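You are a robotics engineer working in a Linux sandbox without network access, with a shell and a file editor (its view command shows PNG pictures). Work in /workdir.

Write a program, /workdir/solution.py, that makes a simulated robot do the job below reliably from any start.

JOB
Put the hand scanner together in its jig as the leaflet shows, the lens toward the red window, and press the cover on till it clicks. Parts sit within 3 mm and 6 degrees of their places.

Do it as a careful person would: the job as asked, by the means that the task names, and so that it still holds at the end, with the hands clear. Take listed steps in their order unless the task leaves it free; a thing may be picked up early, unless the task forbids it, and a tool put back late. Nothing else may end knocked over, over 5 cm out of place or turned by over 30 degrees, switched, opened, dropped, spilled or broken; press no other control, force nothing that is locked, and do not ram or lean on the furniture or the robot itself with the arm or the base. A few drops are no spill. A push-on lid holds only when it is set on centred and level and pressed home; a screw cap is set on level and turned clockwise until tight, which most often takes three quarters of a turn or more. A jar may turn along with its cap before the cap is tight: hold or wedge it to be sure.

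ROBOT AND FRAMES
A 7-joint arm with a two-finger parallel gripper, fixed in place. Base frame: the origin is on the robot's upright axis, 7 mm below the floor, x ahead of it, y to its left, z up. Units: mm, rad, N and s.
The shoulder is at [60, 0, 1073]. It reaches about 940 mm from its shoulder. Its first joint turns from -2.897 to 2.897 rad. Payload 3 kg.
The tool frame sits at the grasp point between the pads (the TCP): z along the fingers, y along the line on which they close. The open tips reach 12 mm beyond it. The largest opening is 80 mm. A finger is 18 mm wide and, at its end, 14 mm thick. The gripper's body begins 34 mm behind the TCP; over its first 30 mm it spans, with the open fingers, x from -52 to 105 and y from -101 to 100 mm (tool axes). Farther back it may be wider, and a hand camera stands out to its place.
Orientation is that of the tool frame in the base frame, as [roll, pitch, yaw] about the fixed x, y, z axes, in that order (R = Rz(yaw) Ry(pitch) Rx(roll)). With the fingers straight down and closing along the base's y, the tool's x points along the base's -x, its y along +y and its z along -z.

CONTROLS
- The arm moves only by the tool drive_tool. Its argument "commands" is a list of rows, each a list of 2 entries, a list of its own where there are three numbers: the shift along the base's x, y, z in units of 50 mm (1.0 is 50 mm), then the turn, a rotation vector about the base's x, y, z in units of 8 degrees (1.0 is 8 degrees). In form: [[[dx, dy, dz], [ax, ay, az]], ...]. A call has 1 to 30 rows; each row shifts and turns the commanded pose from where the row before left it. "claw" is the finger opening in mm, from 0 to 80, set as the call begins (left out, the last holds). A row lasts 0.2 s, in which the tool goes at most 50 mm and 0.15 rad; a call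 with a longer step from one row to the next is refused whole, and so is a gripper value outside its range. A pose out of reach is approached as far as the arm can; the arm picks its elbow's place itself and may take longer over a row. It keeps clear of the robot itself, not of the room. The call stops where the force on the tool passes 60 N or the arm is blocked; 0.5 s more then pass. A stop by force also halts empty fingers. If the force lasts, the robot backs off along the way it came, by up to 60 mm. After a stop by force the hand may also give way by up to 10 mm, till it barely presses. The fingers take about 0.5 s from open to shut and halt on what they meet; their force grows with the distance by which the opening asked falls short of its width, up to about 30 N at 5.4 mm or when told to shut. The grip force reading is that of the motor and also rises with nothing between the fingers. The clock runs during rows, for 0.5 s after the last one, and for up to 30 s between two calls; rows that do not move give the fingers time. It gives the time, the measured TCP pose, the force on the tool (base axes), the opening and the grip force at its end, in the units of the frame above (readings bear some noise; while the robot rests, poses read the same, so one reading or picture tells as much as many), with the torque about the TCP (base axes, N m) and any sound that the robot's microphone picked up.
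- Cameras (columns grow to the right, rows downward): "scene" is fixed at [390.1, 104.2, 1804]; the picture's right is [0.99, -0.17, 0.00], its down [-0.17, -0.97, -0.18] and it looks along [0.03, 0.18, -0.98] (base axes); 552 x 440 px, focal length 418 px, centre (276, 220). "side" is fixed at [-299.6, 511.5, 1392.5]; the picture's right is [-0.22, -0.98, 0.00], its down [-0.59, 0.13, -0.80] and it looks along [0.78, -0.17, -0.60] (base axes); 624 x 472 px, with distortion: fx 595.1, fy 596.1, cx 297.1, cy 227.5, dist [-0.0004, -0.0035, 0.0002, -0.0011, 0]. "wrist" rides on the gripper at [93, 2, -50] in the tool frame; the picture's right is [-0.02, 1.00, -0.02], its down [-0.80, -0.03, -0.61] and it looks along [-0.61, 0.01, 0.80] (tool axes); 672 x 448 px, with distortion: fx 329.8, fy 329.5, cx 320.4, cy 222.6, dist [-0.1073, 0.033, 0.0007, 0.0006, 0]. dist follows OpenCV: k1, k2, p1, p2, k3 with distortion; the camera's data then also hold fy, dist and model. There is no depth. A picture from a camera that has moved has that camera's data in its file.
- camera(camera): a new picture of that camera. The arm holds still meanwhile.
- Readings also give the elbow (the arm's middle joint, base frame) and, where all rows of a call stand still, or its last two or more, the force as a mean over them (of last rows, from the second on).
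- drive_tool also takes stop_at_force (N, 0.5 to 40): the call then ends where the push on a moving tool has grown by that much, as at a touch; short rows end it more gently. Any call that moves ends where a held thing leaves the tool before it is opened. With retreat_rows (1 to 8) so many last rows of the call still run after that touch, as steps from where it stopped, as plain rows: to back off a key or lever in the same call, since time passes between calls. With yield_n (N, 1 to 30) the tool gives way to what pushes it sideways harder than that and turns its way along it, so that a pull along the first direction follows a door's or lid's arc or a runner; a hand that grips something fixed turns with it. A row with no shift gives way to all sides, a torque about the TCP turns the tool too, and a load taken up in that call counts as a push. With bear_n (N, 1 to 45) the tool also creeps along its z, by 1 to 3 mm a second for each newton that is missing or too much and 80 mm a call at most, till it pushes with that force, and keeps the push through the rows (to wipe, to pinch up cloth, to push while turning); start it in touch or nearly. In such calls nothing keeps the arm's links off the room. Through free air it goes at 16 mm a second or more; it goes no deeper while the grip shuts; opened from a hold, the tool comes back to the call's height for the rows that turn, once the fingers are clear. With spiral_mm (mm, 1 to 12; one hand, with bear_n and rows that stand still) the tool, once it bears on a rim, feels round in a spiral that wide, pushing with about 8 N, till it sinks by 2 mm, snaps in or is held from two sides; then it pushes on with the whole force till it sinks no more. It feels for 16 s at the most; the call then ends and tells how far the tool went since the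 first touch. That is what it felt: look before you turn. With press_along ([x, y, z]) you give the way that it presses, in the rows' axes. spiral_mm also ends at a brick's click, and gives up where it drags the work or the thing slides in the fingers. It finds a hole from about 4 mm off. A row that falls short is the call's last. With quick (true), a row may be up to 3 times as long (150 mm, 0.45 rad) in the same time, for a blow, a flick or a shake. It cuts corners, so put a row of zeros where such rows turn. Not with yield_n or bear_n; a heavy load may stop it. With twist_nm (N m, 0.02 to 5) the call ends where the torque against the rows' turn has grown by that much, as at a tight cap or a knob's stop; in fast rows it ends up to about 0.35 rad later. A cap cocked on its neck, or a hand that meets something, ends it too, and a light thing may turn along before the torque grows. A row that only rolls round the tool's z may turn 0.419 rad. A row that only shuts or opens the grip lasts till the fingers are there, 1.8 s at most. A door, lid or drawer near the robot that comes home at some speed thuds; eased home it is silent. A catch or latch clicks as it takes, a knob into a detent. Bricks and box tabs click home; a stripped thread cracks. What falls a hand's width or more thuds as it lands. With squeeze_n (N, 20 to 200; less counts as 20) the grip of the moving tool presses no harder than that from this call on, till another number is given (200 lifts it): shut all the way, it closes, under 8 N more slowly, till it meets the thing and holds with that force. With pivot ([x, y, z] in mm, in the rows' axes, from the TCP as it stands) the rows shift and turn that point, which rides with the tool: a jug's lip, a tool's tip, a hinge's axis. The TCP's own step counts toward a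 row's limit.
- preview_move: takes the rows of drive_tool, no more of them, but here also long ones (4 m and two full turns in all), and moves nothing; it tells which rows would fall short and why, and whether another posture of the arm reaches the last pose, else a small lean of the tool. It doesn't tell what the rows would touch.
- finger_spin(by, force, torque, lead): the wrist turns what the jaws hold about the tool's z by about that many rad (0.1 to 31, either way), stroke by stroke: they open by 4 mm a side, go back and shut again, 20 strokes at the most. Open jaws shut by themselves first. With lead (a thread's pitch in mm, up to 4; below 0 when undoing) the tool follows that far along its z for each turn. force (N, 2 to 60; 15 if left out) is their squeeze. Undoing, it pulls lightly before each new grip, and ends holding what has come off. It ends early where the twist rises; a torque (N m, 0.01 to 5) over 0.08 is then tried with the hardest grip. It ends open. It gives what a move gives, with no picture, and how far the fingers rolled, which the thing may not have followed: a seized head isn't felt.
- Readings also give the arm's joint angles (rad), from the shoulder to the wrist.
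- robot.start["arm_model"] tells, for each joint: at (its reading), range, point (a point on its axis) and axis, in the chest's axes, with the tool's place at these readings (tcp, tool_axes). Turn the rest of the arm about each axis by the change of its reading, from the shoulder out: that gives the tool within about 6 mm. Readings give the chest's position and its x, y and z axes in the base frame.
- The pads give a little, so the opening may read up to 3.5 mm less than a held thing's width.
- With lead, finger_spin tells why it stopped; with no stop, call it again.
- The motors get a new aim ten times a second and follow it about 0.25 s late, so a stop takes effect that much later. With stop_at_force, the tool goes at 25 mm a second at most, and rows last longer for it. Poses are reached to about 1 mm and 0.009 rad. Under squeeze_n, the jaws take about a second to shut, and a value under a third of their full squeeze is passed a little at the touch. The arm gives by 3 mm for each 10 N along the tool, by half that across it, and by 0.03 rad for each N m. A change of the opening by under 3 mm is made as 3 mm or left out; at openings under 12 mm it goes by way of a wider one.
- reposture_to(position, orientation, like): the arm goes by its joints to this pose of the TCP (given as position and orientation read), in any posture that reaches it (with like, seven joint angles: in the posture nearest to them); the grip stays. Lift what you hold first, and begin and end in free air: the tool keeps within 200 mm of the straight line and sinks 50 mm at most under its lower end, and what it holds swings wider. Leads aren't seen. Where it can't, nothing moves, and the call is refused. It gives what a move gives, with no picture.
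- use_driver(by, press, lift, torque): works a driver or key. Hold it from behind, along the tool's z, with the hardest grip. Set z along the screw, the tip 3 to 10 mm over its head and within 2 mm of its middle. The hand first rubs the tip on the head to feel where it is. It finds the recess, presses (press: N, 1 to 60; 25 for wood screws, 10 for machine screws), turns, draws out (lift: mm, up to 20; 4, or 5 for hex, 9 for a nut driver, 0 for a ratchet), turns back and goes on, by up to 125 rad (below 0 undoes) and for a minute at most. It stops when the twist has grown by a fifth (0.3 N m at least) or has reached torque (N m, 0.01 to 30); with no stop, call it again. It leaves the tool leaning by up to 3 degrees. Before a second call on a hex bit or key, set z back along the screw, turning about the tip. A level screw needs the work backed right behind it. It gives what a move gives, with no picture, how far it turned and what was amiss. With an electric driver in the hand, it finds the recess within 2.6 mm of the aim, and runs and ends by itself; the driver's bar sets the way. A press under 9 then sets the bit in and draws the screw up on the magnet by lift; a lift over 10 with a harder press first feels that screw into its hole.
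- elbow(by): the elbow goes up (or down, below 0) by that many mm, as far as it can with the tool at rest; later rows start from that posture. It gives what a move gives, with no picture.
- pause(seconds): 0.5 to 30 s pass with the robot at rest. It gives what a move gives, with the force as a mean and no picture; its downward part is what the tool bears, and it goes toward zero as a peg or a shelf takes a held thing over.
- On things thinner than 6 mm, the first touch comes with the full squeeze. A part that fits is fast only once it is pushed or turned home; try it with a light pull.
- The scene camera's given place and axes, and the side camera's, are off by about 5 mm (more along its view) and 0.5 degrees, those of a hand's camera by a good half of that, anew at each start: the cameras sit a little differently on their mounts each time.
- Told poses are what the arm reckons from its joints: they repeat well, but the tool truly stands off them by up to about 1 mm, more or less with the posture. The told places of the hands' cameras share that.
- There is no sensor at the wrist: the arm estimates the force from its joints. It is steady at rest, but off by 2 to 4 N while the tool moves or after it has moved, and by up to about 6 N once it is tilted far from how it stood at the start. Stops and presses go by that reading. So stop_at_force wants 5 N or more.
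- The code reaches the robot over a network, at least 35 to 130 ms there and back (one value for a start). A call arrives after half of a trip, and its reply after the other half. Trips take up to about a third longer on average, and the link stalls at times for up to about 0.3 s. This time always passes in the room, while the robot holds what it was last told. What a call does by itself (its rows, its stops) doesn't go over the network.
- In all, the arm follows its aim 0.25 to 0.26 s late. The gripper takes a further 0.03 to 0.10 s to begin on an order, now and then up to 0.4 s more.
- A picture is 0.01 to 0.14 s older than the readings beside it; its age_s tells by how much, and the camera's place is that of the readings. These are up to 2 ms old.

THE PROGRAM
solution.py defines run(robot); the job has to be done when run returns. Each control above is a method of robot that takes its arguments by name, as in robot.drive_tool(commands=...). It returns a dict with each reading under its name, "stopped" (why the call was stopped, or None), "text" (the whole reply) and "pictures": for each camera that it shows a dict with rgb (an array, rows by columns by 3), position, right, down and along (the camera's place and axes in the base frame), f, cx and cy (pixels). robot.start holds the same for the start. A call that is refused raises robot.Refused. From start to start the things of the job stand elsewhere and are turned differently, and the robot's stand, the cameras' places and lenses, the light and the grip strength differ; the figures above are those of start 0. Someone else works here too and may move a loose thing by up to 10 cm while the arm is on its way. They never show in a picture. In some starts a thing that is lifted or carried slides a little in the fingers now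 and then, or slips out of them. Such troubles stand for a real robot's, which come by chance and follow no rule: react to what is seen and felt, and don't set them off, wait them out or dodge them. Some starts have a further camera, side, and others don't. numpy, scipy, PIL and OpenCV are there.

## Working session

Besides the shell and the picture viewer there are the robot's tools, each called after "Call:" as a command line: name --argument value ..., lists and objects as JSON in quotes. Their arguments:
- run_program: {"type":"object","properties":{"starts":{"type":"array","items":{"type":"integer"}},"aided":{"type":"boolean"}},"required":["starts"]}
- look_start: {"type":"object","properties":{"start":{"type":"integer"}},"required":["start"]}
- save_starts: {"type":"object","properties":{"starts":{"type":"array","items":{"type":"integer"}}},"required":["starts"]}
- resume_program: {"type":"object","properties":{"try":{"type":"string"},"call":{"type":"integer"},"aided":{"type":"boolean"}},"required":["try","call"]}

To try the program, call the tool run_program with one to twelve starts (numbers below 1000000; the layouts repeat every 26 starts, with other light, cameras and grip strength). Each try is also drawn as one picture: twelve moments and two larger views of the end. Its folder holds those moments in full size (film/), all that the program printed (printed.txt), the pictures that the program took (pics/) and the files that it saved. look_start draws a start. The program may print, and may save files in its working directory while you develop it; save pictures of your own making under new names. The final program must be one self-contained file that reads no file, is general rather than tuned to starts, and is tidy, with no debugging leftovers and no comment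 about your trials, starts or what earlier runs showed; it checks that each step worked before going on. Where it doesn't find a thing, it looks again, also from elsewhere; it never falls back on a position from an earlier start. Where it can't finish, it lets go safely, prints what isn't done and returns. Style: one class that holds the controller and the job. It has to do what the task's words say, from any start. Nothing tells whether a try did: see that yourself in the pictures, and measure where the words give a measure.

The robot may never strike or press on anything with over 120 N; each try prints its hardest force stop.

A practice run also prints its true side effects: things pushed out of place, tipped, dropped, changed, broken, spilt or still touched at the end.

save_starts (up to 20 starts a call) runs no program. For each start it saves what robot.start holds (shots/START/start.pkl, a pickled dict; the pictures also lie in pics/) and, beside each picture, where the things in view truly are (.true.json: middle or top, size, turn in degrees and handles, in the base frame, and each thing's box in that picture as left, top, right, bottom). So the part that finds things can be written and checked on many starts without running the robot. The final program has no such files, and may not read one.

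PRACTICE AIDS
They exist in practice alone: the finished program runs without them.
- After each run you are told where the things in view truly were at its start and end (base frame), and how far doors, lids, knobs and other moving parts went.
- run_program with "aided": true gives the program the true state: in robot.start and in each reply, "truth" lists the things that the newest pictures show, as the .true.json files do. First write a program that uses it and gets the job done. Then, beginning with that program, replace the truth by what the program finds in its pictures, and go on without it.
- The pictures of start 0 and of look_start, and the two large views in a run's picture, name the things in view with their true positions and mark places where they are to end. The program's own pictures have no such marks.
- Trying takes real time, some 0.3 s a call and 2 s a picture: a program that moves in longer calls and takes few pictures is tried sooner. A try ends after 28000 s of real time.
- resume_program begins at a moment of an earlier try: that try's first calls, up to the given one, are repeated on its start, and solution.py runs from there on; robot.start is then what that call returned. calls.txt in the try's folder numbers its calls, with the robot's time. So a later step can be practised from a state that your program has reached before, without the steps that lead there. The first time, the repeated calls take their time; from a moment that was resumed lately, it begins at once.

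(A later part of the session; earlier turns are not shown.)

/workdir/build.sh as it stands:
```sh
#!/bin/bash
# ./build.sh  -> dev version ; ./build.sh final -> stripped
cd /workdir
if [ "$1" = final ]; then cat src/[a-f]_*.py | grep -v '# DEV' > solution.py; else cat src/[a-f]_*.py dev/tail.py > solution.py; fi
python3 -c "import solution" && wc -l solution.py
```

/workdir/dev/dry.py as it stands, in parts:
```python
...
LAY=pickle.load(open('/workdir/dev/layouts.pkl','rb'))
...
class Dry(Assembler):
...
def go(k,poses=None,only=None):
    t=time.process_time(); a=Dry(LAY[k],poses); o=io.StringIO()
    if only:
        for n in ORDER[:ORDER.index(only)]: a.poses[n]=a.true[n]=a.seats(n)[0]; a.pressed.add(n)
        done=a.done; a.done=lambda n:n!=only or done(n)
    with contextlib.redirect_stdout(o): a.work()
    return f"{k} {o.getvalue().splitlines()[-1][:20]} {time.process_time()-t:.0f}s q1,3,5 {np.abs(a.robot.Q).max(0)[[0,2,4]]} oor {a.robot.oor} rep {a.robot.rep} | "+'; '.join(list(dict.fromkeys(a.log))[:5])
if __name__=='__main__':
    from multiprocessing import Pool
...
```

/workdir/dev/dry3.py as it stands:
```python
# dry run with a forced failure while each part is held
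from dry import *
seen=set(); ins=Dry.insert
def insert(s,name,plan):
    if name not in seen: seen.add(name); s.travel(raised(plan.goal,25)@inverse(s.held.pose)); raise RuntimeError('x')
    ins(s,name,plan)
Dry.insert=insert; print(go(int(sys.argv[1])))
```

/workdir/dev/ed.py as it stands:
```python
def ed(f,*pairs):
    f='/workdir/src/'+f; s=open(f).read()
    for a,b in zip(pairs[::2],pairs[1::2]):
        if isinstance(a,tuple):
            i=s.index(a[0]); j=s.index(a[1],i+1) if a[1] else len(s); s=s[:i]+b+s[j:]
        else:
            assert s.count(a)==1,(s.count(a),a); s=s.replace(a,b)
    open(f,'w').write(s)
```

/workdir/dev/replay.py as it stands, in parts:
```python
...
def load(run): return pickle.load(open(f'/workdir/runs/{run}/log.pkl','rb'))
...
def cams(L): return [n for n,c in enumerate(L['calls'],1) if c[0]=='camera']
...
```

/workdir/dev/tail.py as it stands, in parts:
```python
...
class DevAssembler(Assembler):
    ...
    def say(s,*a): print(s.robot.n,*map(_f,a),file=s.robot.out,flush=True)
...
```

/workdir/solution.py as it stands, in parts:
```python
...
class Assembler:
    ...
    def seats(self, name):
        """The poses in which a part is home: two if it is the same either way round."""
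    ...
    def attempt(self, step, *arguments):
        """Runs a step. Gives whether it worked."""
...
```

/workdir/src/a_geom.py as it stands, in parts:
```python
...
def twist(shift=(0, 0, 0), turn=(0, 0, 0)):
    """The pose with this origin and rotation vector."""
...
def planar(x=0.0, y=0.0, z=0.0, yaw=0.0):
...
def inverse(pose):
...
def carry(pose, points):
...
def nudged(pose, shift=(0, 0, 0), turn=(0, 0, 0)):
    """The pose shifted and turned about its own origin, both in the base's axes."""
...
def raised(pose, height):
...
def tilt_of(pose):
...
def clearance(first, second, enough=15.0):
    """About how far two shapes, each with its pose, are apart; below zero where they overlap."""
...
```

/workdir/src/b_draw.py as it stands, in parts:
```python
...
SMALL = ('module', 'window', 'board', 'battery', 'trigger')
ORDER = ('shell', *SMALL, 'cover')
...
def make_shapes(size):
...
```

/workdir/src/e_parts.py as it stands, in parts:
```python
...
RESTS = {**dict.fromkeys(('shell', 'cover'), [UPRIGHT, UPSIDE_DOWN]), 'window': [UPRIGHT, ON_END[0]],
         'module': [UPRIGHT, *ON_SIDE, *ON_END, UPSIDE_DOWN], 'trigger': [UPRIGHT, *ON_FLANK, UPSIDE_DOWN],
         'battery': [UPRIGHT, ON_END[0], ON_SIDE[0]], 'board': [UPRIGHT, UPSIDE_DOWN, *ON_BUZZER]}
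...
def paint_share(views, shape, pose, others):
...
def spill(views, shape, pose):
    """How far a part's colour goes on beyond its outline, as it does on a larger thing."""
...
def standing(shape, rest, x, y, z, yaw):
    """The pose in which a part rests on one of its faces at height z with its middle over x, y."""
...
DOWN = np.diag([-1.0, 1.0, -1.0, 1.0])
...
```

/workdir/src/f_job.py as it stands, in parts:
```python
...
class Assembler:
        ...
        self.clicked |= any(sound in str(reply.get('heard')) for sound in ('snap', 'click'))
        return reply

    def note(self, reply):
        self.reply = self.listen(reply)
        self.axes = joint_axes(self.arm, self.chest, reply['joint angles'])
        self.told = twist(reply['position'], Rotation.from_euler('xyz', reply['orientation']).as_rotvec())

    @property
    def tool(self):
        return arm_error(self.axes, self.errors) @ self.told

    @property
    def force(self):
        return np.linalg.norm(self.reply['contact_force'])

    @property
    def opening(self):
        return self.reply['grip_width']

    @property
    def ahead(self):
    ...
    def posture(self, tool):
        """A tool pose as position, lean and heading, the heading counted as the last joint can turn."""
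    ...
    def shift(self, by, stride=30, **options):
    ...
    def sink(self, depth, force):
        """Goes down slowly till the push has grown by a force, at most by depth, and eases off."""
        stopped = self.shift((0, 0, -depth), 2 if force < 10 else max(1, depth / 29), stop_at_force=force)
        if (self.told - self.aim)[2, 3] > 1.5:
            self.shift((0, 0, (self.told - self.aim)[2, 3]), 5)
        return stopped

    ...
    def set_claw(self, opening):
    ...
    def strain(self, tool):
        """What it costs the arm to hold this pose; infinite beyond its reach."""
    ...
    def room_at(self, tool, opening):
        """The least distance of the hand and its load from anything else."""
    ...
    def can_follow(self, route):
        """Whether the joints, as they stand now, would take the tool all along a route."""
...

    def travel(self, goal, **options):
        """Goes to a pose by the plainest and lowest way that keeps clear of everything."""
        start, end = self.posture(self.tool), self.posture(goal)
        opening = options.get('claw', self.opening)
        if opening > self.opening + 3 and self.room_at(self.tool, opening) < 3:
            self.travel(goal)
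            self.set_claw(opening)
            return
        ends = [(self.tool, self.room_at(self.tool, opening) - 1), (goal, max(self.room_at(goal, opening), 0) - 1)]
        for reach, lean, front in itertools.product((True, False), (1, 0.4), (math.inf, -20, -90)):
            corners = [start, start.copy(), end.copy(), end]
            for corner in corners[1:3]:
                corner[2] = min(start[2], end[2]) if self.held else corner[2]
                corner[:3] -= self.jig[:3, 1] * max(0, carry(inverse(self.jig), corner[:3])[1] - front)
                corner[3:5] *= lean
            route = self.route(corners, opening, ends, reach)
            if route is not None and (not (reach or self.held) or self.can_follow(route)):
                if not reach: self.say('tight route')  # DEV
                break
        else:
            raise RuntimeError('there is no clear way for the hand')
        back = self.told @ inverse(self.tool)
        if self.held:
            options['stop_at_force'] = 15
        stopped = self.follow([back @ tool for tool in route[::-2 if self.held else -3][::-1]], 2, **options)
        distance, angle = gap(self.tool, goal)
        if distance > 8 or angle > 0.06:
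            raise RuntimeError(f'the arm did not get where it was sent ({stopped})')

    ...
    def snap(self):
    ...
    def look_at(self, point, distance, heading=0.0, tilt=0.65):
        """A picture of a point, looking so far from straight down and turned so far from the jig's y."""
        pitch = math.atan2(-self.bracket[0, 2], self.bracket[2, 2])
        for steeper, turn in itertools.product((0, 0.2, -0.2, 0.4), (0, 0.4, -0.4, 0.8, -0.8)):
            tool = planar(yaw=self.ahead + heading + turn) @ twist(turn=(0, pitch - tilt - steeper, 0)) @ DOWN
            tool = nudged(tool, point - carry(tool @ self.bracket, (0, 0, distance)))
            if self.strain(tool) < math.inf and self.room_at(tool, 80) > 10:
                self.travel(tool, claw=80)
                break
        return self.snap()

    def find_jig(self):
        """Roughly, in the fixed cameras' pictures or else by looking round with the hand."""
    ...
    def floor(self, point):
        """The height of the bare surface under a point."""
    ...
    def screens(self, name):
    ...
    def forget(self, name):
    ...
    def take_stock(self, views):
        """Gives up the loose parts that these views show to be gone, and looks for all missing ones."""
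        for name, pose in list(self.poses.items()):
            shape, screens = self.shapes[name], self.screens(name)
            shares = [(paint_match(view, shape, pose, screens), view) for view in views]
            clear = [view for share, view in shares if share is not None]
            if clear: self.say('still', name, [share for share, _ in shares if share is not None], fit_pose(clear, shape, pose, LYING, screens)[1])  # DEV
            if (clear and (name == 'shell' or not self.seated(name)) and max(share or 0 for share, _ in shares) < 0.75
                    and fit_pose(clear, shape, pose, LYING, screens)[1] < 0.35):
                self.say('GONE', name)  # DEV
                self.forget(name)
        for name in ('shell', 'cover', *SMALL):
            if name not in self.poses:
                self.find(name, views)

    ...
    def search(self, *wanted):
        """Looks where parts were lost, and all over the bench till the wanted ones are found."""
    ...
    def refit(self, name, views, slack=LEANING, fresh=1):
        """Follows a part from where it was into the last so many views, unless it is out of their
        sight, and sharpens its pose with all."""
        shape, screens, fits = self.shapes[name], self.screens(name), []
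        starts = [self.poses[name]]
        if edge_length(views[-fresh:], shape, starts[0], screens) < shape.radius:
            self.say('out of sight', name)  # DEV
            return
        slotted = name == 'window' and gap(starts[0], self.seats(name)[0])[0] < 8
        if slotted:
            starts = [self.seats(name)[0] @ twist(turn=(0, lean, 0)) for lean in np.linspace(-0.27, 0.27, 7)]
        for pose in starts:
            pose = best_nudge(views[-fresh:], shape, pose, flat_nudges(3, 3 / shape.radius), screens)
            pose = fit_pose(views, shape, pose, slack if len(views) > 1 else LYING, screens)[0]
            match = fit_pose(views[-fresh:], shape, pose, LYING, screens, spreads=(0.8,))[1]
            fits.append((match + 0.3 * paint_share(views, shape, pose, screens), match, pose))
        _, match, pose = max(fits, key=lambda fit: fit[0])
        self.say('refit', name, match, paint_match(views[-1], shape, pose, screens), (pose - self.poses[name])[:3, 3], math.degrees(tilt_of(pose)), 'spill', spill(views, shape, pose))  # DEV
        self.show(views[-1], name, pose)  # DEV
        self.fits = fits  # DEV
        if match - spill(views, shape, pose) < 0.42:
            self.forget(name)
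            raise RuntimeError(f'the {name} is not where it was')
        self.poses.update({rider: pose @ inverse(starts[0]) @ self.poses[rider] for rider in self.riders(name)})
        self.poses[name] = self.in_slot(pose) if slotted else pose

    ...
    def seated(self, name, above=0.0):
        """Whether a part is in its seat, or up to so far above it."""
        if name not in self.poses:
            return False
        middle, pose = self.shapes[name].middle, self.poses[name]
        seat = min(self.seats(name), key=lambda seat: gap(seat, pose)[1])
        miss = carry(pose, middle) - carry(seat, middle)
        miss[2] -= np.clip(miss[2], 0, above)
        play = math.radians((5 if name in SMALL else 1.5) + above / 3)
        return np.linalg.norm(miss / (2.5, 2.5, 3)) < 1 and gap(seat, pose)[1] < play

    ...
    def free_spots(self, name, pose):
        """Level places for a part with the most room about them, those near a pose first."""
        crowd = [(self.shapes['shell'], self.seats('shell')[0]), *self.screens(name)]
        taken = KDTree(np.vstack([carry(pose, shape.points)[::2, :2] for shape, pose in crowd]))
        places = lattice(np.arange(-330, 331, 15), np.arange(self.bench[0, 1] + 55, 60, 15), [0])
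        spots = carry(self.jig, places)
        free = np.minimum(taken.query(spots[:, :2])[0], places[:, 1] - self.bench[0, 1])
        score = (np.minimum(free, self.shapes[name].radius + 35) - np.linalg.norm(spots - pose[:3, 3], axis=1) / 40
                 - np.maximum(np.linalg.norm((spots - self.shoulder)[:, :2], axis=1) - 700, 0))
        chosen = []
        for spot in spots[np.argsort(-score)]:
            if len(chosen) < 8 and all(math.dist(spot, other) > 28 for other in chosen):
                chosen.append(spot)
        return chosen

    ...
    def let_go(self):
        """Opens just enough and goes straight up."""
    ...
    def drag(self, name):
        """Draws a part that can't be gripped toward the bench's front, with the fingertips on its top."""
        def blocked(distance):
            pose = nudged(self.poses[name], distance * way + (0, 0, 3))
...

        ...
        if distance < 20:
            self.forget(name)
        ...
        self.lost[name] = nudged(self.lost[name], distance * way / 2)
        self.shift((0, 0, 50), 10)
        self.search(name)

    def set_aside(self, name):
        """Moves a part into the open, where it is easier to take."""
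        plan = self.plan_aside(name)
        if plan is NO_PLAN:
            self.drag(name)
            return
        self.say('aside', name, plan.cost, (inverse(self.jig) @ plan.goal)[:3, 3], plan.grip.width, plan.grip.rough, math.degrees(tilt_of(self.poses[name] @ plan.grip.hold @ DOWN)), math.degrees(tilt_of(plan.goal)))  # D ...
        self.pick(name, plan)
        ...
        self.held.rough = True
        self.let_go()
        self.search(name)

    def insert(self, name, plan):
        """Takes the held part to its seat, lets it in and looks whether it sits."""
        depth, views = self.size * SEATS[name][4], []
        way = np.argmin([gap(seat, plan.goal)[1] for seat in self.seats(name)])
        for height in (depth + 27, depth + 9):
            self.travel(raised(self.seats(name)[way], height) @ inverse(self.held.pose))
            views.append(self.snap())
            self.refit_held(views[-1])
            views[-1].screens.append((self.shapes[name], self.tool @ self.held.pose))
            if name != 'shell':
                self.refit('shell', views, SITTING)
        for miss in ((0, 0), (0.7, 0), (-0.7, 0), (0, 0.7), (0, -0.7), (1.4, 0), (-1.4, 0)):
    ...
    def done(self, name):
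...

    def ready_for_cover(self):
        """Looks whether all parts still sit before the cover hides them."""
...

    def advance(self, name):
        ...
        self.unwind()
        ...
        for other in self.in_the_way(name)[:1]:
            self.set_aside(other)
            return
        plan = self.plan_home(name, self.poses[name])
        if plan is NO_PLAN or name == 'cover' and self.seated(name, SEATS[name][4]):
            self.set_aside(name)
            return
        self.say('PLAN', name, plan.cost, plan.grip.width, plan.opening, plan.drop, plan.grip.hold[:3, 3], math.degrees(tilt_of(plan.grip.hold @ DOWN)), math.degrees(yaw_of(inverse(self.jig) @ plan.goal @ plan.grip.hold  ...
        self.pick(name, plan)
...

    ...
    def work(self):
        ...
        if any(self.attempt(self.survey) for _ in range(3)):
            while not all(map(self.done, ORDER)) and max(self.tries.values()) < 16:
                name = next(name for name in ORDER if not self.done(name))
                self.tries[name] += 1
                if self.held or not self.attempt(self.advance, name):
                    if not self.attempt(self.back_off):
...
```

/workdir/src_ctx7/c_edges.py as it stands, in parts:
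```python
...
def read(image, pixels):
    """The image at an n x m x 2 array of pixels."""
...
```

```bash
cd /workdir; grep -B1 -A1 "passed its limit" runs/0[2-9]*/say.txt runs/019*/say.txt | cut -c1-170; grep -c "met something" runs/0[2-9]*/say.txt | grep -v ":0"; ls runs/039_start78/pics | sed -n 25,50p | tr '\n' ' '; cd dev; python3 - <<'E'
from replay import *
L=load('039_start78')
for n in range(124,134):
    c=L['calls'][n-1]; o=c[2]
    t=[t for t in o.get('truth') or () if 'window' in t['name']]
    print(n,c[0],{k:(len(v),np.sum(v,0)[0]*50) if k=='commands' else v for k,v in c[1].items()},o.get('time_s'),o.get('position'),o.get('grip_width'),o.get('heard'),[(x['centre'],x['yaw'],x['tilt']) for x in t])
ims=[L['calls'][n-1][2]['pictures']['wrist']['rgb'] for n in cams(L) if 121<=n<=135]
cv2.imwrite('/tmp/a.png',np.vstack([np.hstack(ims[:2]),np.hstack(ims[2:4])])[...,::-1])
E
```

```text
runs/021_start4/say.txt-186 refit window 0.78 0.98 [0.1 0.0 -0.0] 74.32 spill 0.00
runs/021_start4/say.txt:187   !! stops so far: 1, the hardest at 74 N / stopped in row 1: the force on the tool passed its limit at 74 N (the readings are from after the 
runs/021_start4/say.txt-187 grip 22.50 76 0.00 [1.4 1.1 -0.1]
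--
runs/021_start4/say.txt-239   !! stops so far: 1, the hardest at 74 N
runs/021_start4/say.txt:240   !! stops so far: 2, the hardest at 74 N / stopped in row 3: the force on the tool passed its limit at 60 N (the readings are from after the 
runs/021_start4/say.txt:240 TROUBLE the arm did not get where it was sent (stopped in row 3: the force on the tool passed its limit at 60 N (the readings are from after t
runs/021_start4/say.txt-241   !! stops so far: 2, the hardest at 74 N
--
runs/023_start28/say.txt-222 held cover 0.79 1 [0.1 -1.2 -0.1] [0.1 -0.1 -0.4]
runs/023_start28/say.txt:223   !! stopped in row 15: the force on the tool passed its limit at 64 N (the readings are from after the stop); the commanded pose is now the 
runs/023_start28/say.txt:223 TROUBLE the arm did not get where it was sent (stopped in row 15: the force on the tool passed its limit at 64 N (the readings are from after
runs/023_start28/say.txt:226   !! stopped in row 5: the force on the tool passed its limit at 67 N (the readings are from after the stop); the commanded pose is now the m
runs/023_start28/say.txt:226 TROUBLE the arm did not get where it was sent (stopped in row 5: the force on the tool passed its limit at 67 N (the readings are from after 
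runs/023_start28/say.txt-237 still shell [0.7 0.7] 0.69
--
runs/039_start94/say.txt-95 aimed [0.6 0.3 14.3] [0.1 0.0 -0.1]
runs/039_start94/say.txt:96   !! stopped in row 10: the force on the tool passed its limit at 60 N (the readings are from after the stop); the commanded pose is now the m
runs/039_start94/say.txt-96 lowered [0.1 0.7 -0.1] True [-2.2 -0.6 -0.3]
--
runs/019_start7/say.txt-209 refit window 0.86 0.97 [-0.1 0.0 0.1] 89.99
runs/019_start7/say.txt:210   !! stops so far: 1, the hardest at 177 N / stopped in row 1: the force on the tool passed its limit at 177 N (the readings are from after th
runs/019_start7/say.txt-210 grip 36.20 36.97 0.00 [-0.1 1.9 0.8]
runs/020_start1/say.txt:10
runs/022_start4/say.txt:8
runs/039_start78/say.txt:2
035_wrist.json 035_wrist.png 039_wrist.json 039_wrist.png 050_wrist.json 050_wrist.png 054_wrist.json 054_wrist.png 057_wrist.json 057_wrist.png 061_wrist.json 061_wrist.png 066_wrist.json 066_wrist.png 069_wrist.json 069_wrist.png 075_wrist.json 075_wrist.png 081_wrist.json 081_wrist.png 085_wrist.json 085_wrist.png 088_wrist.json 088_wrist.png 092_wrist.json 092_wrist.png 124 drive_tool {'commands': (2, array([ 0., -1.,  0.]))} 227.2 [601.8, 433.7, 813.1] 1.5 None [([602.0, 433.0, 790.0], -42.0, 1)]
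125 drive_tool {'commands': (2, array([-1.,  1.,  0.]))} 228.3 [600.5, 434.4, 813.4] 1.5 None [([601.0, 434.0, 790.0], -42.0, 1)]
126 drive_tool {'commands': (3, array([ 0. ,  0. , -5.6])), 'stop_at_force': 6} 229.5 [600.9, 435.1, 807.6] 1.5 None [([601.0, 435.0, 784.0], -42.0, 1)]
127 camera {'camera': 'wrist'} None None None None [([601.0, 435.0, 784.0], -42.0, 1)]
128 drive_tool {'commands': (3, array([0., 0., 0.])), 'claw': 12.0} 231.1 [600.9, 435.0, 807.7] 12.5 None [([604.0, 432.0, 784.0], -43.0, 2)]
129 drive_tool {'commands': (6, array([-0.5,  0.5, 18. ]))} 232.9 [600.4, 435.0, 825.4] 12.5 None [([603.0, 432.0, 802.0], -43.0, 3)]
130 preview_move {'commands': (18, array([-18.9,  -0.8,  56.7]))} None None None None [([603.0, 432.0, 802.0], -43.0, 3)]
131 drive_tool {'commands': (8, array([-18.1,   0.6,  57.3])), 'claw': 80} 235.3 [581.8, 435.9, 882.6] 80.0 None [([644.0, 412.0, 749.0], -30.0, 90)]
132 camera {'camera': 'wrist'} None None None None [([644.0, 412.0, 749.0], -30.0, 90)]
133 preview_move {'commands': (23, array([ 16.6, -21.9,  -0.6]))} None None None None [([644.0, 412.0, 749.0], -30.0, 90)]
```

View /tmp/a.png

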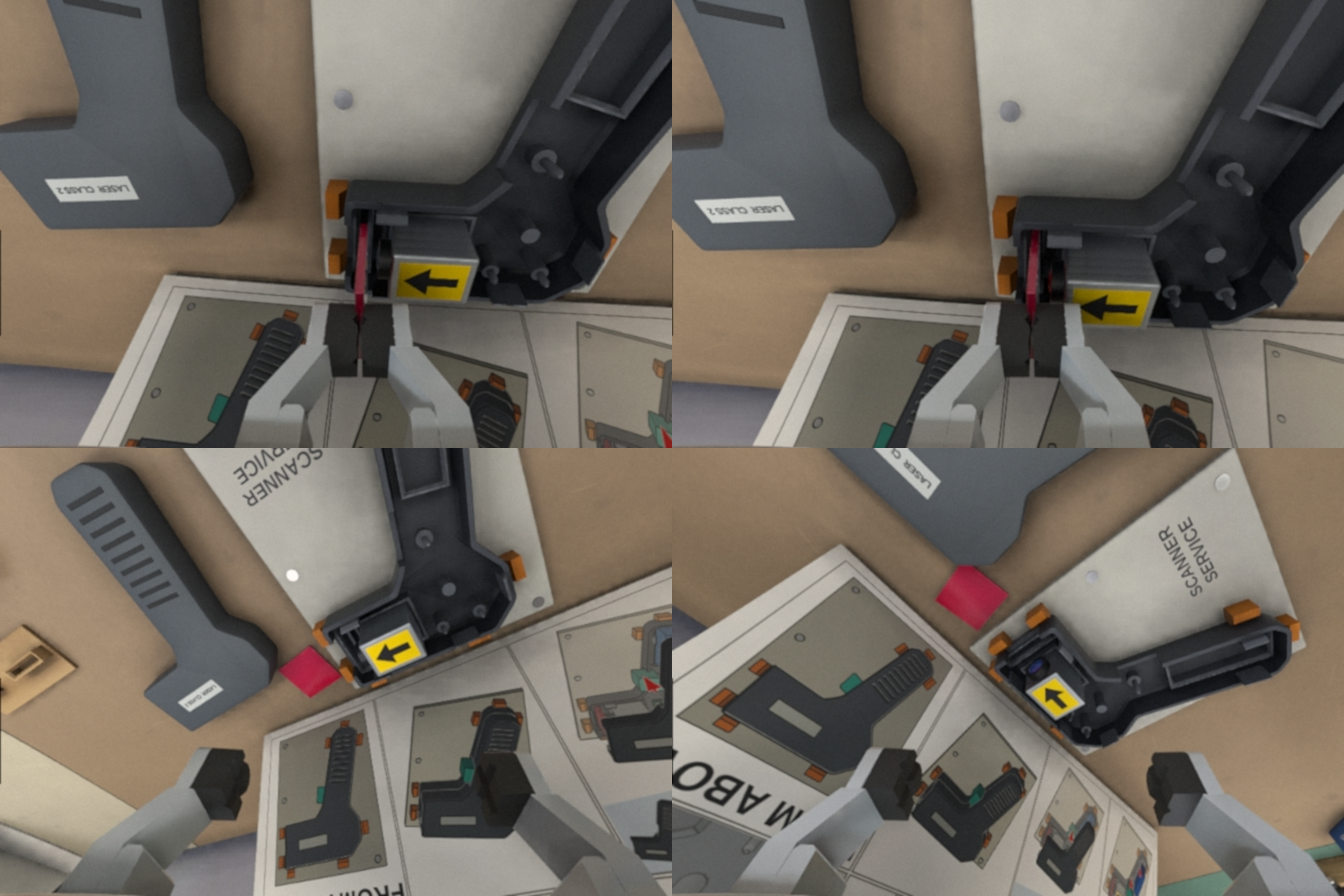

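```bash
cd /workdir; grep -n "^def paint_match" -A32 src/e_parts.py | cut -d- -f2-; grep -n "^def spill" -A22 src/e_parts.py | cut -d- -f2-; python3 - <<'E'
import glob,collections,numpy as np
R=collections.defaultdict(list)
for f in sorted(glob.glob('runs/0[23][0789]_*/say.txt')):
    if f[5:8]=='020' or '039_start78' in f: continue
    for l in open(f):
        w=l.split()
        if len(w)>4 and w[1]=='refit' and w[4]!='None': R[w[2]].append((float(w[4]),float(w[3]),f[5:-8],w[0]))
for n,v in R.items(): print(n,len(v),[x for x in sorted(v) if x[1]>=.40][:5])
E
```

```text
116:def paint_match(view, shape, pose, others=()):
    """The share of a part's coloured faces that show its colour; None where they are out of sight."""
    rows, columns = np.nonzero(silhouette(view, shape.painted, pose))
    keep = slice(None, None, 1 + len(rows) // 400)
    rows, columns, eye = rows[keep], columns[keep], view.pose[:3, 3]
    if len(rows) < 12 or not in_picture(view, project(view, carry(pose, shape.middle)), 20):
        return None
    distance = np.linalg.norm(carry(pose, np.vstack(shape.painted).mean(0)) - eye)
    points = eye + distance * sight_lines(view, np.c_[columns, rows])
    seen = np.ones(len(points), bool)
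    for screen, place in [*view.screens, *others]:
        seen &= ~hidden_by(screen, place, eye, points)
    return paint_of(view, shape.name)[rows, columns][seen].mean() if seen.mean() > 0.15 else None


def paint_share(views, shape, pose, others):
    shares = [paint_match(view, shape, pose, others) for view in views]
    return np.mean([share for share in shares if share is not None] or [0])


def spill(views, shape, pose):
    """How far a part's colour goes on beyond its outline, as it does on a larger thing."""
    shares = []
    for view in views if shape.name in ('module', 'board', 'battery', 'trigger') else ():
        beyond = ndimage.distance_transform_edt(~silhouette(view, shape.blocks, pose))
        if beyond.min() == 0:
            shares.append(paint_of(view, shape.name, False)[(beyond > 4) & (beyond < 9)].mean())
    return 1.5 * np.mean(shares or [0])


def standing(shape, rest, x, y, z, yaw):
    """The pose in which a part rests on one of its faces at height z with its middle over x, y."""
    pose = planar(yaw=yaw) @ rest
136:def spill(views, shape, pose):
    """How far a part's colour goes on beyond its outline, as it does on a larger thing."""
    shares = []
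    for view in views if shape.name in ('module', 'board', 'battery', 'trigger') else ():
        beyond = ndimage.distance_transform_edt(~silhouette(view, shape.blocks, pose))
        if beyond.min() == 0:
            shares.append(paint_of(view, shape.name, False)[(beyond > 4) & (beyond < 9)].mean())
    return 1.5 * np.mean(shares or [0])


def standing(shape, rest, x, y, z, yaw):
    """The pose in which a part rests on one of its faces at height z with its middle over x, y."""
    pose = planar(yaw=yaw) @ rest
    return nudged(pose, np.r_[[x, y] - carry(pose, shape.middle)[:2], z + 0.5 - carry(pose, shape.corners)[:, 2].min()])


def blobs_of(mask, convex):
    """The separate patches of a mask, if wanted each filled out to its convex hull."""
    labels, _ = ndimage.label(ndimage.binary_dilation(ndimage.binary_opening(mask, np.ones((2, 2))), iterations=3))
    labels *= mask
    for index in 1 + np.flatnonzero(np.bincount(labels.ravel())[1:] >= 20):
        blob = np.uint8(labels == index)
        yield cv2.fillConvexPoly(blob, cv2.convexHull(cv2.findNonZero(blob)), 1) if convex else blob
shell 640 [(0.62, 0.7, '030_start71', '225'), (0.68, 0.74, '028_start67', '203'), (0.69, 0.59, '039_start94', '267'), (0.7, 0.67, '027_start42', '218'), (0.71, 0.61, '030_start68', '225')]
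module 259 [(0.0, 0.55, '030_start60', '60'), (0.0, 0.64, '039_start89', '96'), (0.0, 0.69, '028_start63', '57'), (0.0, 0.73, '039_start115', '77'), (0.32, 0.73, '027_start48', '58')]
window 275 [(0.44, 0.69, '039_start76', '149'), (0.48, 0.79, '027_start43', '282'), (0.51, 0.82, '027_start43', '305'), (0.53, 0.67, '030_start60', '110'), (0.53, 0.71, '039_start94', '117')]
board 283 [(0.03, 0.76, '030_start69', '239'), (0.17, 0.66, '030_start61', '34'), (0.25, 0.76, '030_start69', '236'), (0.34, 0.76, '030_start61', '52'), (0.4, 0.78, '028_start67', '110')]
battery 316 [(0.77, 0.85, '027_start40', '133'), (0.83, 0.88, '027_start40', '135'), (0.84, 0.77, '028_start56', '223'), (0.85, 0.8, '039_start115', '202'), (0.86, 0.79, '028_start56', '181')]
trigger 239 [(0.82, 0.75, '039_start89', '356'), (0.86, 0.83, '027_start46', '216'), (0.87, 0.73, '027_start39', '216'), (0.87, 0.78, '028_start63', '225'), (0.87, 0.79, '027_start46', '218')]
cover 211 [(0.85, 0.79, '039_start76', '299'), (0.85, 0.81, '028_start67', '210'), (0.86, 0.73, '028_start51', '216'), (0.86, 0.81, '027_start40', '213'), (0.87, 0.74, '039_start94', '298')]
```

```bash
cd /workdir; python3 - <<'E'
import sys; sys.path.insert(0,'dev')
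from ed import ed
ed('e_parts.py','def paint_share(views, shape, pose, others):','def paint_share(views, shape, pose, others, unseen=0):','if share is not None] or [0])','if share is not None] or [unseen])')
ed('f_job.py','''        if match - spill(views, shape, pose) < 0.42:''','''        colourless = tilt_of(pose) < 0.5 and paint_share(views, shape, pose, screens, unseen=1) < 0.1
        if match - spill(views, shape, pose) < (0.7 if colourless else 0.42):''',
'''2 if force < 10 else max(1, depth / 29)''','''1.5 if force < 10 else max(1, depth / 29)''')
E
grep -v " still " runs/039_start84/say.txt | awk '$1>=236 && $1<=285' | cut -c1-230; cd dev; python3 mkq.py; python3 qt.py 039_start84 1.0
```

```text
240 refit battery 0.88 0.95 [0.1 -0.2 0.1] 1.20 spill 0.13
240 sits battery [[0.1 0.1 1.0]] 1.18 True [true [-0.7 -0.4 0.3] -180.0 0]
240 aside trigger 34.83 [205.6 -44.8 -0.0] 20.25 True 50.48 0.00
240 tight route
241   !! out of reach, approached as far as the arm can: row 29 (row 29: joint 2, 7 at its end (1 is at the shoulder); short by 7.0 mm and 0.035 rad)
241 TROUBLE the arm did not get where it was sent (out of reach)
242 unwind [-0.2 1.7 1.6 1.1 -1.3 0.7 -3.6]
242 tight route
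245 aside trigger 37.83 [205.6 -44.8 -0.0] 20.25 True 50.48 0.00
245 tight route
247   !! out of reach, approached as far as the arm can: row 8 (row 8: joint 2, 7 at its end (1 is at the shoulder); short by 5.0 mm and 0.035 rad)
247 TROUBLE the arm did not get where it was sent (out of reach)
248 unwind [-0.2 1.7 1.6 1.1 -1.3 0.7 -3.7]
248 tight route
251 drag trigger 4.88 100 38.97 1.85
254 touch 1.15 [-1.8 1.1 0.6]
257 dragged 1.24 [-2.5 1.7 4.1]
267 found trigger 0.89 [true [-0.4 0.3 -1.0] 0.9 0] 1.00
267 PLAN trigger 4.24 20.25 38.25 0 [17.9 -6.1 28.0] 0.00 165.92
270 refit trigger 0.81 0.95 [0.2 -0.1 0.1] 0.98 spill 0.00
273 refit trigger 0.84 0.96 [-0.2 -0.4 0.6] 1.09 spill 0.00
276 refit trigger 0.78 0.95 [0.1 0.2 -0.2] 1.34 spill 0.00
277 grip 19.90 20.25 57.70 [-0.4 -0.9 1.8]
279 held trigger 0.76 1 [0.1 0.2 0.3] [-0.1 -0.4 1.0]
282 held trigger 0.73 1 [0.2 -0.1 -0.1] [0.6 0.2 0.1]
282 refit shell 0.66 0.75 [-0.2 0.2 0.1] 0.09 spill 0.00
285 held trigger 0.74 1 [0.2 -0.2 -0.1] [0.5 -0.0 0.4]
285 refit shell 0.63 0.76 [0.0 -0.1 0.1] 0.10 spill 0.00
75
239 drive rows 18 dt 4.4 q [ 1.22  0.38 -0.24  2.13  0.27  0.61 -1.11] sw -0.09 az 1.00 r 584 z 876 lean 5 
241 drive rows 30 dt 18.0 q [-0.18  1.72  1.59  1.14 -1.31  0.72 -3.65] sw 1.67 az 0.60 r 854 z 922 lean 50 OOR
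242 drive rows 1 dt 1.6 q [-0.18  1.72  1.59  1.14 -1.31  0.72 -3.65] sw 1.68 az 0.59 r 855 z 922 lean 50 
243 drive rows 30 dt 6.7 q [-0.37  0.61  1.25  2.13 -0.74  0.76 -0.43] sw 0.58 az 0.84 r 590 z 953 lean 11 
244 drive rows 10 dt 2.6 q [-0.35  0.35  1.32  2.25 -0.45  0.86  0.25] sw 0.35 az 0.94 r 528 z 960 lean 0 
245 repos rows 0 dt 3.0 q [ 0.99  0.09 -0.04  2.27  0.    0.79 -0.07] sw -0.00 az 0.95 r 528 z 960 lean 0 
246 drive rows 30 dt 19.4 q [ 0.08  0.9   0.65  1.59  0.1   0.29 -3.4 ] sw 0.50 az 0.64 r 784 z 893 lean 39 
247 drive rows 11 dt 2.2 q [-0.17  1.72  1.57  1.12 -1.3   0.71 -3.65] sw 1.66 az 0.59 r 856 z 911 lean 50 OOR
248 drive rows 1 dt 1.5 q [-0.18  1.72  1.57  1.12 -1.29  0.71 -3.65] sw 1.65 az 0.59 r 855 z 911 lean 50 
249 drive rows 30 dt 6.8 q [-0.36  0.59  1.24  2.14 -0.7   0.74 -0.45] sw 0.56 az 0.84 r 588 z 952 lean 10 
250 drive rows 10 dt 2.6 q [-0.34  0.32  1.31  2.25 -0.41  0.85  0.23] sw 0.31 az 0.95 r 526 z 962 lean 0 
251 repos rows 0 dt 3.0 q [ 1.    0.09 -0.05  2.27  0.01  0.78 -0.07] sw -0.00 az 0.95 r 527 z 961 lean 0 
```

```bash
cd /workdir; python3 - <<'E'
import sys; sys.path.insert(0,'dev')
from ed import ed
ed('f_job.py',('    def travel(self, goal, **options):','        back = self.told @ inverse(self.tool)'),'''    def best_route(self, goal, opening):
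        """The plainest and lowest way to a pose that keeps clear of everything, if there is one."""
        start, end = self.posture(self.tool), self.posture(goal)
        ends = [(self.tool, self.room_at(self.tool, opening) - 1), (goal, max(self.room_at(goal, opening), 0) - 1)]
        for reach, lean, front in itertools.product((True, False), (1, 0.4), (math.inf, -20, -90)):
            corners = [start, start.copy(), end.copy(), end]
            for corner in corners[1:3]:
                corner[2] = min(start[2], end[2]) if self.held else corner[2]
                corner[:3] -= self.jig[:3, 1] * max(0, carry(inverse(self.jig), corner[:3])[1] - front)
                corner[3:5] *= lean
            route = self.route(corners, opening, ends, reach)
            if route is not None and self.can_follow(route):
                if not reach: self.say('tight route')  # DEV
                return route
        return None

    def travel(self, *goals, **options):
        """Goes to the first of some poses to which there is a way."""
        opening = options.get('claw', self.opening)
        if opening > self.opening + 3 and self.room_at(self.tool, opening) < 3:
            self.travel(*goals)
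            self.set_claw(opening)
            return
        for goal in goals:
            route = self.best_route(goal, opening)
            if route is not None:
                break
        else:
            raise RuntimeError('there is no clear way for the hand')
''',
("        pitch = math.atan2(-self.bracket[0, 2]","        return self.snap()\n\n    def find_jig"),'''        pitch, tools = math.atan2(-self.bracket[0, 2], self.bracket[2, 2]), []
        for steeper, turn in itertools.product((0, 0.2, -0.2, 0.4), (0, 0.4, -0.4, 0.8, -0.8)):
            tool = planar(yaw=self.ahead + heading + turn) @ twist(turn=(0, pitch - tilt - steeper, 0)) @ DOWN
            tools.append(nudged(tool, point - carry(tool @ self.bracket, (0, 0, distance))))
        tools = [tool for tool in tools if self.strain(tool) < math.inf and self.room_at(tool, 80) > 10]
        self.travel(*tools, self.tool, claw=80)
''')
E
grep -n "self.travel(" src/f_job.py | cut -c1-150; grep -n "def travel" -A26 src/f_job.py | tail -12; ./build.sh; cd dev; export OMP_NUM_THREADS=1 OPENBLAS_NUM_THREADS=1; python3 dry.py 5 7 6 11 | cut -c1-200; python3 dry3.py 2 | cut -c1-200 | tail -8
```

```text
110:        self.travel(planar(*point, self.ahead) @ planar(z=TIP + 15) @ DOWN, claw=0)
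203:            self.travel(*goals)
276:        self.travel(*tools, self.tool, claw=80)
670:            self.travel(above, claw=80 if self.room_at(above, 80) > 5 else float(plan.opening))
734:        self.travel(raised(plan.tool, 20), claw=0)
755:        self.travel(raised(plan.goal, 12) @ inverse(self.held.pose))
767:            self.travel(raised(self.seats(name)[way], height) @ inverse(self.held.pose))
801:        self.travel(above, claw=32)
882:            self.travel(raised(plan.goal, 25) @ grip.hold)
214-            options['stop_at_force'] = 15
215-        stopped = self.follow([back @ tool for tool in route[::-2 if self.held else -3][::-1]], 2, **options)
216-        distance, angle = gap(self.tool, goal)
217-        if distance > 8 or angle > 0.06:
218-            raise RuntimeError(f'the arm did not get where it was sent ({stopped})')
219-
220-    def unwind(self):
221-        """Brings the arm back into one upright plane, high in free air, if it has twisted far out of it."""
222-        if np.abs(self.reply['joint angles'])[[2, 4]].max() < 0.6:
223-            return
224-        goal = self.jig @ planar(0, -100, 220, PI / 2) @ DOWN
225-        self.say('unwind', self.reply['joint angles'])  # DEV
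2049 solution.py
5 Done: the scanner is 12s q1,3,5 [2.  0.9 0.7] oor 0 rep 1 | 
7 Done: the scanner is 16s q1,3,5 [1.2 0.8 1.2] oor 0 rep 1 | aside board 24.22
6 Done: the scanner is 24s q1,3,5 [1.6 0.6 0.8] oor 0 rep 0 | drag trigger 4.92 100 38.97 1.88
11 Done: the scanner is 43s q1,3,5 [2.  0.9 0.9] oor 0 rep 1 | aside board 6.89; aside battery 10.39 rough
2 Done: the scanner is 25s q1,3,5 [2.2 1.4 0.8] oor 0 rep 1 | TROUBLE x
```

```bash
cd /workdir; python3 - <<'E'
import sys; sys.path.insert(0,'dev')
from ed import ed
ed('f_job.py','''        self.travel(*tools, self.tool, claw=80)
''','''        if tools:
            self.travel(*tools, claw=80)
''')
E
./build.sh; cat dev/mkstate.py; export OMP_NUM_THREADS=1 OPENBLAS_NUM_THREADS=1; python3 dev/mkstate.py 039_start78 135 | tail -5
```

```text
2050 solution.py
# mkstate.py RUN N [pressed...] -> dev/resume.pkl ; then: ./build.sh; echo RESUME=True >> solution.py; resume_program
from replay import *
run,n=sys.argv[1],int(sys.argv[2]); a,L=state(run,n+1)
if 'first' in L: first=L['first']
else:
    def only(b):
        def adv(name): raise End
        b.advance=adv
    b,_=replay(run,60,only=only); first=b.poses; a.fixtures,a.bench=b.fixtures,b.bench
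pickle.dump(dict(start=L['start'],jig=a.jig,size=a.size,errors=a.errors,white=a.white,fixtures=a.fixtures,bench=a.bench,poses={**first,**a.poses},pressed=set(sys.argv[3:])),open('/workdir/dev/resume.pkl','wb'))
```

```bash
cd /workdir; cat >> solution.py <<'E'
RESUME=True
def PRE(a):
    a.poses['window']=a.seats('window')[0]
    a.attempt(a.inspect,'window')
E
```

```text
(no output)
```

Call:
resume_program --try "039_start78" --call 131 --aided true

```text
start 78: the program ran to its end; ended at 769 s after 167 calls; force stops 0; side effects: none; picture: runs/040_start78/film.png
truly, at the start (base frame, mm): lower scanner shell middle [388.0, 549.0, 761.0], turned 58.0 degrees; silver scan module middle [321.0, 704.0, 764.0], turned 120.0 degrees; blue battery pack middle [209.0, 621.0, 764.0], turned 11.0 degrees; red scanner window middle [694.0, 178.0, 769.0], turned 50.0 degrees; green circuit board middle [750.0, 72.0, 755.0], turned 87.0 degrees; teal scanner trigger middle [633.0, 170.0, 759.0], turned 177.0 degrees; scanner cover middle [627.0, 303.0, 758.0], turned -38.0 degrees
truly, at the end (base frame, mm): lower scanner shell middle [526.0, 430.0, 769.0], turned -43.0 degrees; silver scan module middle [583.0, 452.0, 774.0], turned -43.0 degrees; blue battery pack middle [209.0, 621.0, 764.0], turned 11.0 degrees; red scanner window middle [644.0, 412.0, 749.0], turned -30.0 degrees; green circuit board middle [750.0, 72.0, 755.0], turned 87.0 degrees; teal scanner trigger middle [633.0, 170.0, 759.0], turned 177.0 degrees; scanner cover middle [627.0, 303.0, 758.0], turned -38.0 degrees; scanner leaflet middle [617.0, 581.0, 893.0], turned -43.0 degrees; light switch rocker middle [874.0, 437.0, 1200.0], turned to 7.0 degrees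 (shut -7.0, open 7.0)
truly, parts that move: brown order box inner wall turns from 90 (shut) to 0 (open) degrees: -0 at the start, -0 to -0 on the way, -0 at the end; brown order box wall top turns from 90 (shut) to 0 (open) degrees: -0 at the start, -0 to -0 on the way, -0 at the end; brown order box front wall turns from 90 (shut) to 0 (open) degrees: -0 at the start, -0 to -0 on the way, -0 at the end; brown order box left front ear turns from 90 (shut) to 0 (open) degrees: -0 at the start, -0 to -0 on the way, -0 at the end; brown order box right front ear turns from 90 (shut) to 0 (open) degrees: -0 at the start, -0 to -0 on the way, -0 at the end; light switch rocker turns from -7 (shut) to 7 (open) degrees: 7 at the start, 7 to 7 on the way, 7 at the end
Trouble: the window is not where it was.
Trouble: there is no way to take the window as it lies.
Trouble: there is no way to take the window as it lies.
Trouble: there is no way to take the window as it lies.
Trouble: there is no way to take the window as it lies.
Trouble: there is no way to take the window as it lies.
Trouble: there is no way to take the window as it lies.
Trouble: there is no way to take the window as it lies.
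Trouble: there is no way to take the window as it lies.
Trouble: there is no way to take the window as it lies.
Trouble: there is no way to take the window as it lies.
Trouble: there is no way to take the window as it lies.
Trouble: there is no way to take the window as it lies.
Trouble: there is no way to take the window as it lies.
Trouble: there is no way to take the window as it lies.
Trouble: there is no way to take the window as it lies.
Trouble: there is no way to take the window as it lies.
Not done: window, board, battery, trigger, cover not home.
```

```bash
cd /workdir; ./build.sh; grep -n "^RESTS\|^HALF_WAY\|^ON_\|^UPRIGHT" -A2 src/*.py | cut -c1-170; cd dev; export OMP_NUM_THREADS=1 OPENBLAS_NUM_THREADS=1; cat > dry5.py <<'E'
# dry5.py first last | a,b,c : a part has fallen somewhere on its way to its seat
from dry import *
def case(seed):
    rng=np.random.default_rng(seed); k=rng.choice(sorted(LAY)); L=LAY[k]; shapes=make_shapes(L['size']); a=Dry(L)
    name=rng.choice(SMALL+('window',) if isinstance(SMALL,tuple) else SMALL+['window'])
    for n in ORDER[:ORDER.index(name)]: a.poses[n]=a.seats(n)[0]
    rests=RESTS[name][1:] if name=='window' else RESTS[name][:1]*4+RESTS[name]
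    rests=[r for r in rests if name!='window' or abs(r[2,0])>.9]
    while True:
        t=rng.uniform(0,1); p=t*a.seats(name)[0][:3,3]+(1-t)*L['first'][name][:3,3]+rng.normal(size=3)*20; i=rng.integers(len(rests))
        P=standing(shapes[name],rests[i],*p[:2],a.floor(p),rng.uniform(0,7)); xy=carry(inverse(L['jig']),p)[:2]
        if -125<xy[1]<100 and min(clearance((shapes[name],raised(P,.7)),t) for t in a.screens(name))>.5: return k,name,P,f'{seed} {name} tilt {math.degrees(tilt_of(P)):.0f} {xy.round()} '
def f(seed):
    k,name,P,s=case(seed); return s+go(k,{name:P},name)
if __name__=='__main__':
    from multiprocessing import Pool
    seeds=range(int(sys.argv[1]),int(sys.argv[2])) if len(sys.argv)==3 else list(map(int,sys.argv[1].split(',')))
    for l in Pool(2).imap(f,seeds): print(l,flush=True)
E
python3 - <<'E'
s=open('dry.py').read().replace("        done=a.done; a.done","        a.tries[only]=10; done=a.done; a.done"); open('dry.py','w').write(s)
E
python3 dry5.py 0 160 > /tmp/dry5a.txt 2>&1 & sleep 575; wc -l /tmp/dry5a.txt;  grep -v " Done" /tmp/dry5a.txt | cut -c1-220
```

```text
2050 solution.py
src/e_parts.py:81:UPRIGHT, UPSIDE_DOWN = np.eye(4), twist(turn=(PI, 0, 0))
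src/e_parts.py:82:ON_SIDE = [twist(turn=(way * PI / 2, 0, 0)) for way in (1, -1)]
src/e_parts.py:83:ON_END = [twist(turn=(0, way * PI / 2, 0)) for way in (1, -1)]
src/e_parts.py:84:ON_FLANK = [ON_SIDE[0] @ planar(yaw=math.radians(yaw)) for yaw in (0, -175, -97, 45)]
src/e_parts.py:85:ON_BUZZER = [twist(turn=turn) for turn in ((2.11, 0, 0), (-2.3, 0, 0), (0, 2.26, 0), (0, -2.26, 0))]
src/e_parts.py-86-# The ways in which a part may lie, and those in which it may be set down on its way to upright.
src/e_parts.py:87:RESTS = {**dict.fromkeys(('shell', 'cover'), [UPRIGHT, UPSIDE_DOWN]), 'window': [UPRIGHT, ON_END[0]],
src/e_parts.py-88-         'module': [UPRIGHT, *ON_SIDE, *ON_END, UPSIDE_DOWN], 'trigger': [UPRIGHT, *ON_FLANK, UPSIDE_DOWN],
src/e_parts.py-89-         'battery': [UPRIGHT, ON_END[0], ON_SIDE[0]], 'board': [UPRIGHT, UPSIDE_DOWN, *ON_BUZZER]}
src/e_parts.py:90:HALF_WAY = {**dict.fromkeys(('shell', 'cover'), ON_SIDE), **dict.fromkeys(('module', 'battery'), ON_SIDE + ON_END),
src/e_parts.py-91-            'window': ON_END, 'trigger': ON_FLANK[:3], 'board': ON_BUZZER}
src/e_parts.py-92-LYING, LEANING = [2, 2, 0.3, 0.004, 0.004, 0.1], [2, 2, 1.5, 0.015, 0.015, 0.1]
83 /tmp/dry5a.txt
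18 board tilt 129 [84. 58.] 23 Not done: board not  74s q1,3,5 [1.1 0.3 0.2] oor 0 rep 0 | TROUBLE there is no way to take the board as it lies
19 board tilt 129 [321.  92.] 15 Not done: board not  18s q1,3,5 [2.5 1.8 1.9] oor 0 rep 1 | aside board 14.65; aside board 16.46; aside board 13.28; aside board 16.73; aside board 16.35
33 board tilt 121 [331.  85.] 22 Not done: board not  18s q1,3,5 [1.5 1.3 1.7] oor 0 rep 1 | aside board 12.99; aside board 16.28; aside board 12.57; aside board 16.84; aside board 13.10
44 module tilt 180 [-266.   83.] 17 Not done: module not 114s q1,3,5 [0.9 0.3 0.2] oor 0 rep 0 | TROUBLE there is no way to take the trigger as it lies
48 board tilt 129 [136.  37.] 3 Not done: board not  22s q1,3,5 [2.  1.2 1.3] oor 0 rep 1 | aside board 15.68; aside board 16.01; aside board 13.94; aside board 17.53; tight route
70 board tilt 180 [88. 95.] 16 Not done: board not  91s q1,3,5 [1.1 0.3 0.1] oor 0 rep 0 | TROUBLE there is no way to take the board as it lies
```

```bash
cd /workdir; grep -n "^def clearance" -A14 src/*.py | cut -d- -f3- | head -20; python3 - <<'E'
import sys; sys.path.insert(0,'dev')
from ed import ed
ed('f_job.py',
'''        chosen = []
        for spot in spots[np.argsort(-score)]:''','''        if self.due != name and self.due in self.poses:
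            score += np.minimum(np.linalg.norm(spots - self.poses[self.due][:3, 3], axis=1), 250) / 2
        chosen = []
        for spot in spots[np.argsort(-score)]:''',
'''those near a pose first."""''','''near a pose and far from the part that is due."""''',
'''toward the bench's front, with the fingertips on its top."""''','''toward the bench's front, with the fingertips on its top.
        Gives whether there was room for that."""''',
'''            self.forget(name)
            raise RuntimeError(f'there is no way to take the {name} as it lies')
''','''            return False
''',
'''        self.shift((0, 0, 50), 10)
        self.search(name)
''','''        self.shift((0, 0, 50), 10)
        self.search(name)
        return True
''',
'''where it is easier to take."""''','''where it is easier to take. Gives whether there was a way."""''',
'''            self.drag(name)
            return
''','''            return self.drag(name)
''',
'''        self.let_go()
        self.search(name)
''','''        self.let_go()
        self.search(name)
        return True

    def make_room(self, name):
        """Sets aside a part or, failing that, the nearest of the loose parts that crowd it."""
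        def distance(other):
            return clearance((self.shapes[other], self.poses[other]), (self.shapes[name], self.poses[name]), 90)

        crowd = [other for other in self.poses if other != name and not self.seated(other) and distance(other) < 90]
        if not any(map(self.set_aside, [name, *sorted(crowd, key=distance)])):
            self.forget(name)
            raise RuntimeError(f'there is no way to take the {name} as it lies')
''',
'''            self.set_aside(other)
''','''            self.make_room(other)
''',
'''            self.set_aside(name)
            return
        self.say''','''            self.make_room(name)
            return
        self.say''',
'''    def ready_for_cover(self):''','''    @property
    def due(self):
        """The first part in the leaflet's order that is not done."""
        return next((name for name in ORDER if not self.done(name)), None)

    def ready_for_cover(self):''',
'''            while not all(map(self.done, ORDER)) and max(self.tries.values()) < 16:
                name = next(name for name in ORDER if not self.done(name))
                self.tries[name] += 1
                if self.held or not self.attempt(self.advance, name):''','''            while self.due and max(self.tries.values()) < 16:
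                self.tries[self.due] += 1
                if self.held or not self.attempt(self.advance, self.due):''')
E
sleep 420; wc -l /tmp/dry5a.txt;  grep -v " Done" /tmp/dry5a.txt | tail -n +7 | cut -c1-220
```

```text
src/a_geom.py:202:def clearance(first, second, enough=15.0):
    """About how far two shapes, each with its pose, are apart; below zero where they overlap."""
    least, ((shape, pose), (other, place)) = enough, (first, second)
    if math.dist(pose.dot(shape.centre), place.dot(other.centre)) > shape.radius + other.radius + enough:
        return enough
    for (shape, pose), (other, place) in ((second, first), (first, second)):
        relative = inverse(pose) @ place
        if (np.abs(carry(relative, other.middle) - shape.middle)
                > shape.half + np.abs(relative[:3, :3]) @ other.half + enough).any():
            return enough
        points = carry(relative, np.vstack([other.points, other.corners]))
        points = points[(np.abs(points - shape.middle) < shape.half + enough).all(1)]
        if len(points):
            outside = points @ shape.planes[:, :3].T + shape.planes[:, 3]
            least = min(least, np.maximum.reduceat(outside, shape.starts, axis=1).min())
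160 /tmp/dry5a.txt
133 window tilt 90 [103.  61.] 13 Not done: window not 67s q1,3,5 [0.9 0.5 0.3] oor 0 rep 0 | TROUBLE there is no way to take the window as it lies
139 board tilt 132 [120.  87.] 11 Not done: board not  16s q1,3,5 [1.5 1.2 1.2] oor 0 rep 2 | aside board 20.60; aside board 11.07; aside board 16.41; aside board 10.59; aside board 16.88
```

```bash
cd /workdir; ./build.sh; cd dev; export OMP_NUM_THREADS=1 OPENBLAS_NUM_THREADS=1; sed -i 's/a.tries\[only\]=10/a.tries[only]=int(os.environ.get("T",7))/; s/(a.log))\[:5\]/(a.log))[:9]/' dry.py; cat > t78.py <<'E'
from dry import *
L=load('040_start78'); F=load('039_start78'); LAY[78]={k:F[k] for k in('start','jig','size','bench','fixtures','first')}
P=[s for s in L['shown'] if s[1]=='window'][-1][2]; print((inverse(L['jig'])@P)[:3,3])
print(go(78,{'window':P},'window'))
E
(python3 t78.py & python3 dry5.py 18,19,33,44,48,70,133,139; wait) | cut -c1-330
```

```text
2067 solution.py
18 board tilt 129 [84. 58.] 23 Done: the scanner is 38s q1,3,5 [2.7 2.  0.9] oor 0 rep 1 | aside cover 1.21; drag board 0.00 120 0.00 0.00; aside board 17.00; aside board 18.78
19 board tilt 129 [321.  92.] 15 Not done: board not  30s q1,3,5 [2.5 1.8 1.9] oor 0 rep 2 | aside board 14.65; aside board 16.46; aside board 13.28; aside board 16.73; aside board 16.35; aside board 19.78; aside board 13.45; aside board 21.12; aside board 13.46
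[80.8 63.6  0.9]
78 Done: the scanner is 54s q1,3,5 [1.6 0.6 0.9] oor 0 rep 0 | aside cover 1.11; drag window 2.09 120 0.00 0.00; aside window 25.69
33 board tilt 121 [331.  85.] 22 Not done: board not  31s q1,3,5 [1.8 1.3 1.7] oor 0 rep 1 | aside board 12.99; aside board 16.28; aside board 12.57; aside board 16.84; aside board 13.10; aside board 21.21; aside board 13.82; aside board 22.28; aside board 15.57
44 module tilt 180 [-266.   83.] 17 Not done: module not 174s q1,3,5 [0.9 0.3 0.2] oor 0 rep 0 | TROUBLE there is no way to take the trigger as it lies
48 board tilt 129 [136.  37.] 3 Not done: board not  33s q1,3,5 [2.  1.2 1.3] oor 0 rep 1 | aside board 15.68; aside board 16.01; aside board 13.94; aside board 17.53; tight route; aside board 13.48; aside board 20.53; aside board 15.79; aside board 18.07
70 board tilt 180 [88. 95.] 16 Not done: board not  150s q1,3,5 [2.6 1.  0.7] oor 0 rep 1 | aside cover 1.11; TROUBLE there is no way to take the board as it lies
133 window tilt 90 [103.  61.] 13 Done: the scanner is 38s q1,3,5 [1.4 0.7 1. ] oor 0 rep 0 | aside cover 1.11; aside window 30.25 rough; aside window 22.81
139 board tilt 132 [120.  87.] 11 Not done: board not  29s q1,3,5 [1.5 1.2 1.6] oor 0 rep 2 | aside board 20.60; aside board 11.07; aside board 16.41; aside board 10.59; aside board 16.88; aside board 10.71; aside board 19.59; aside board 10.68; aside board 20.63
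```

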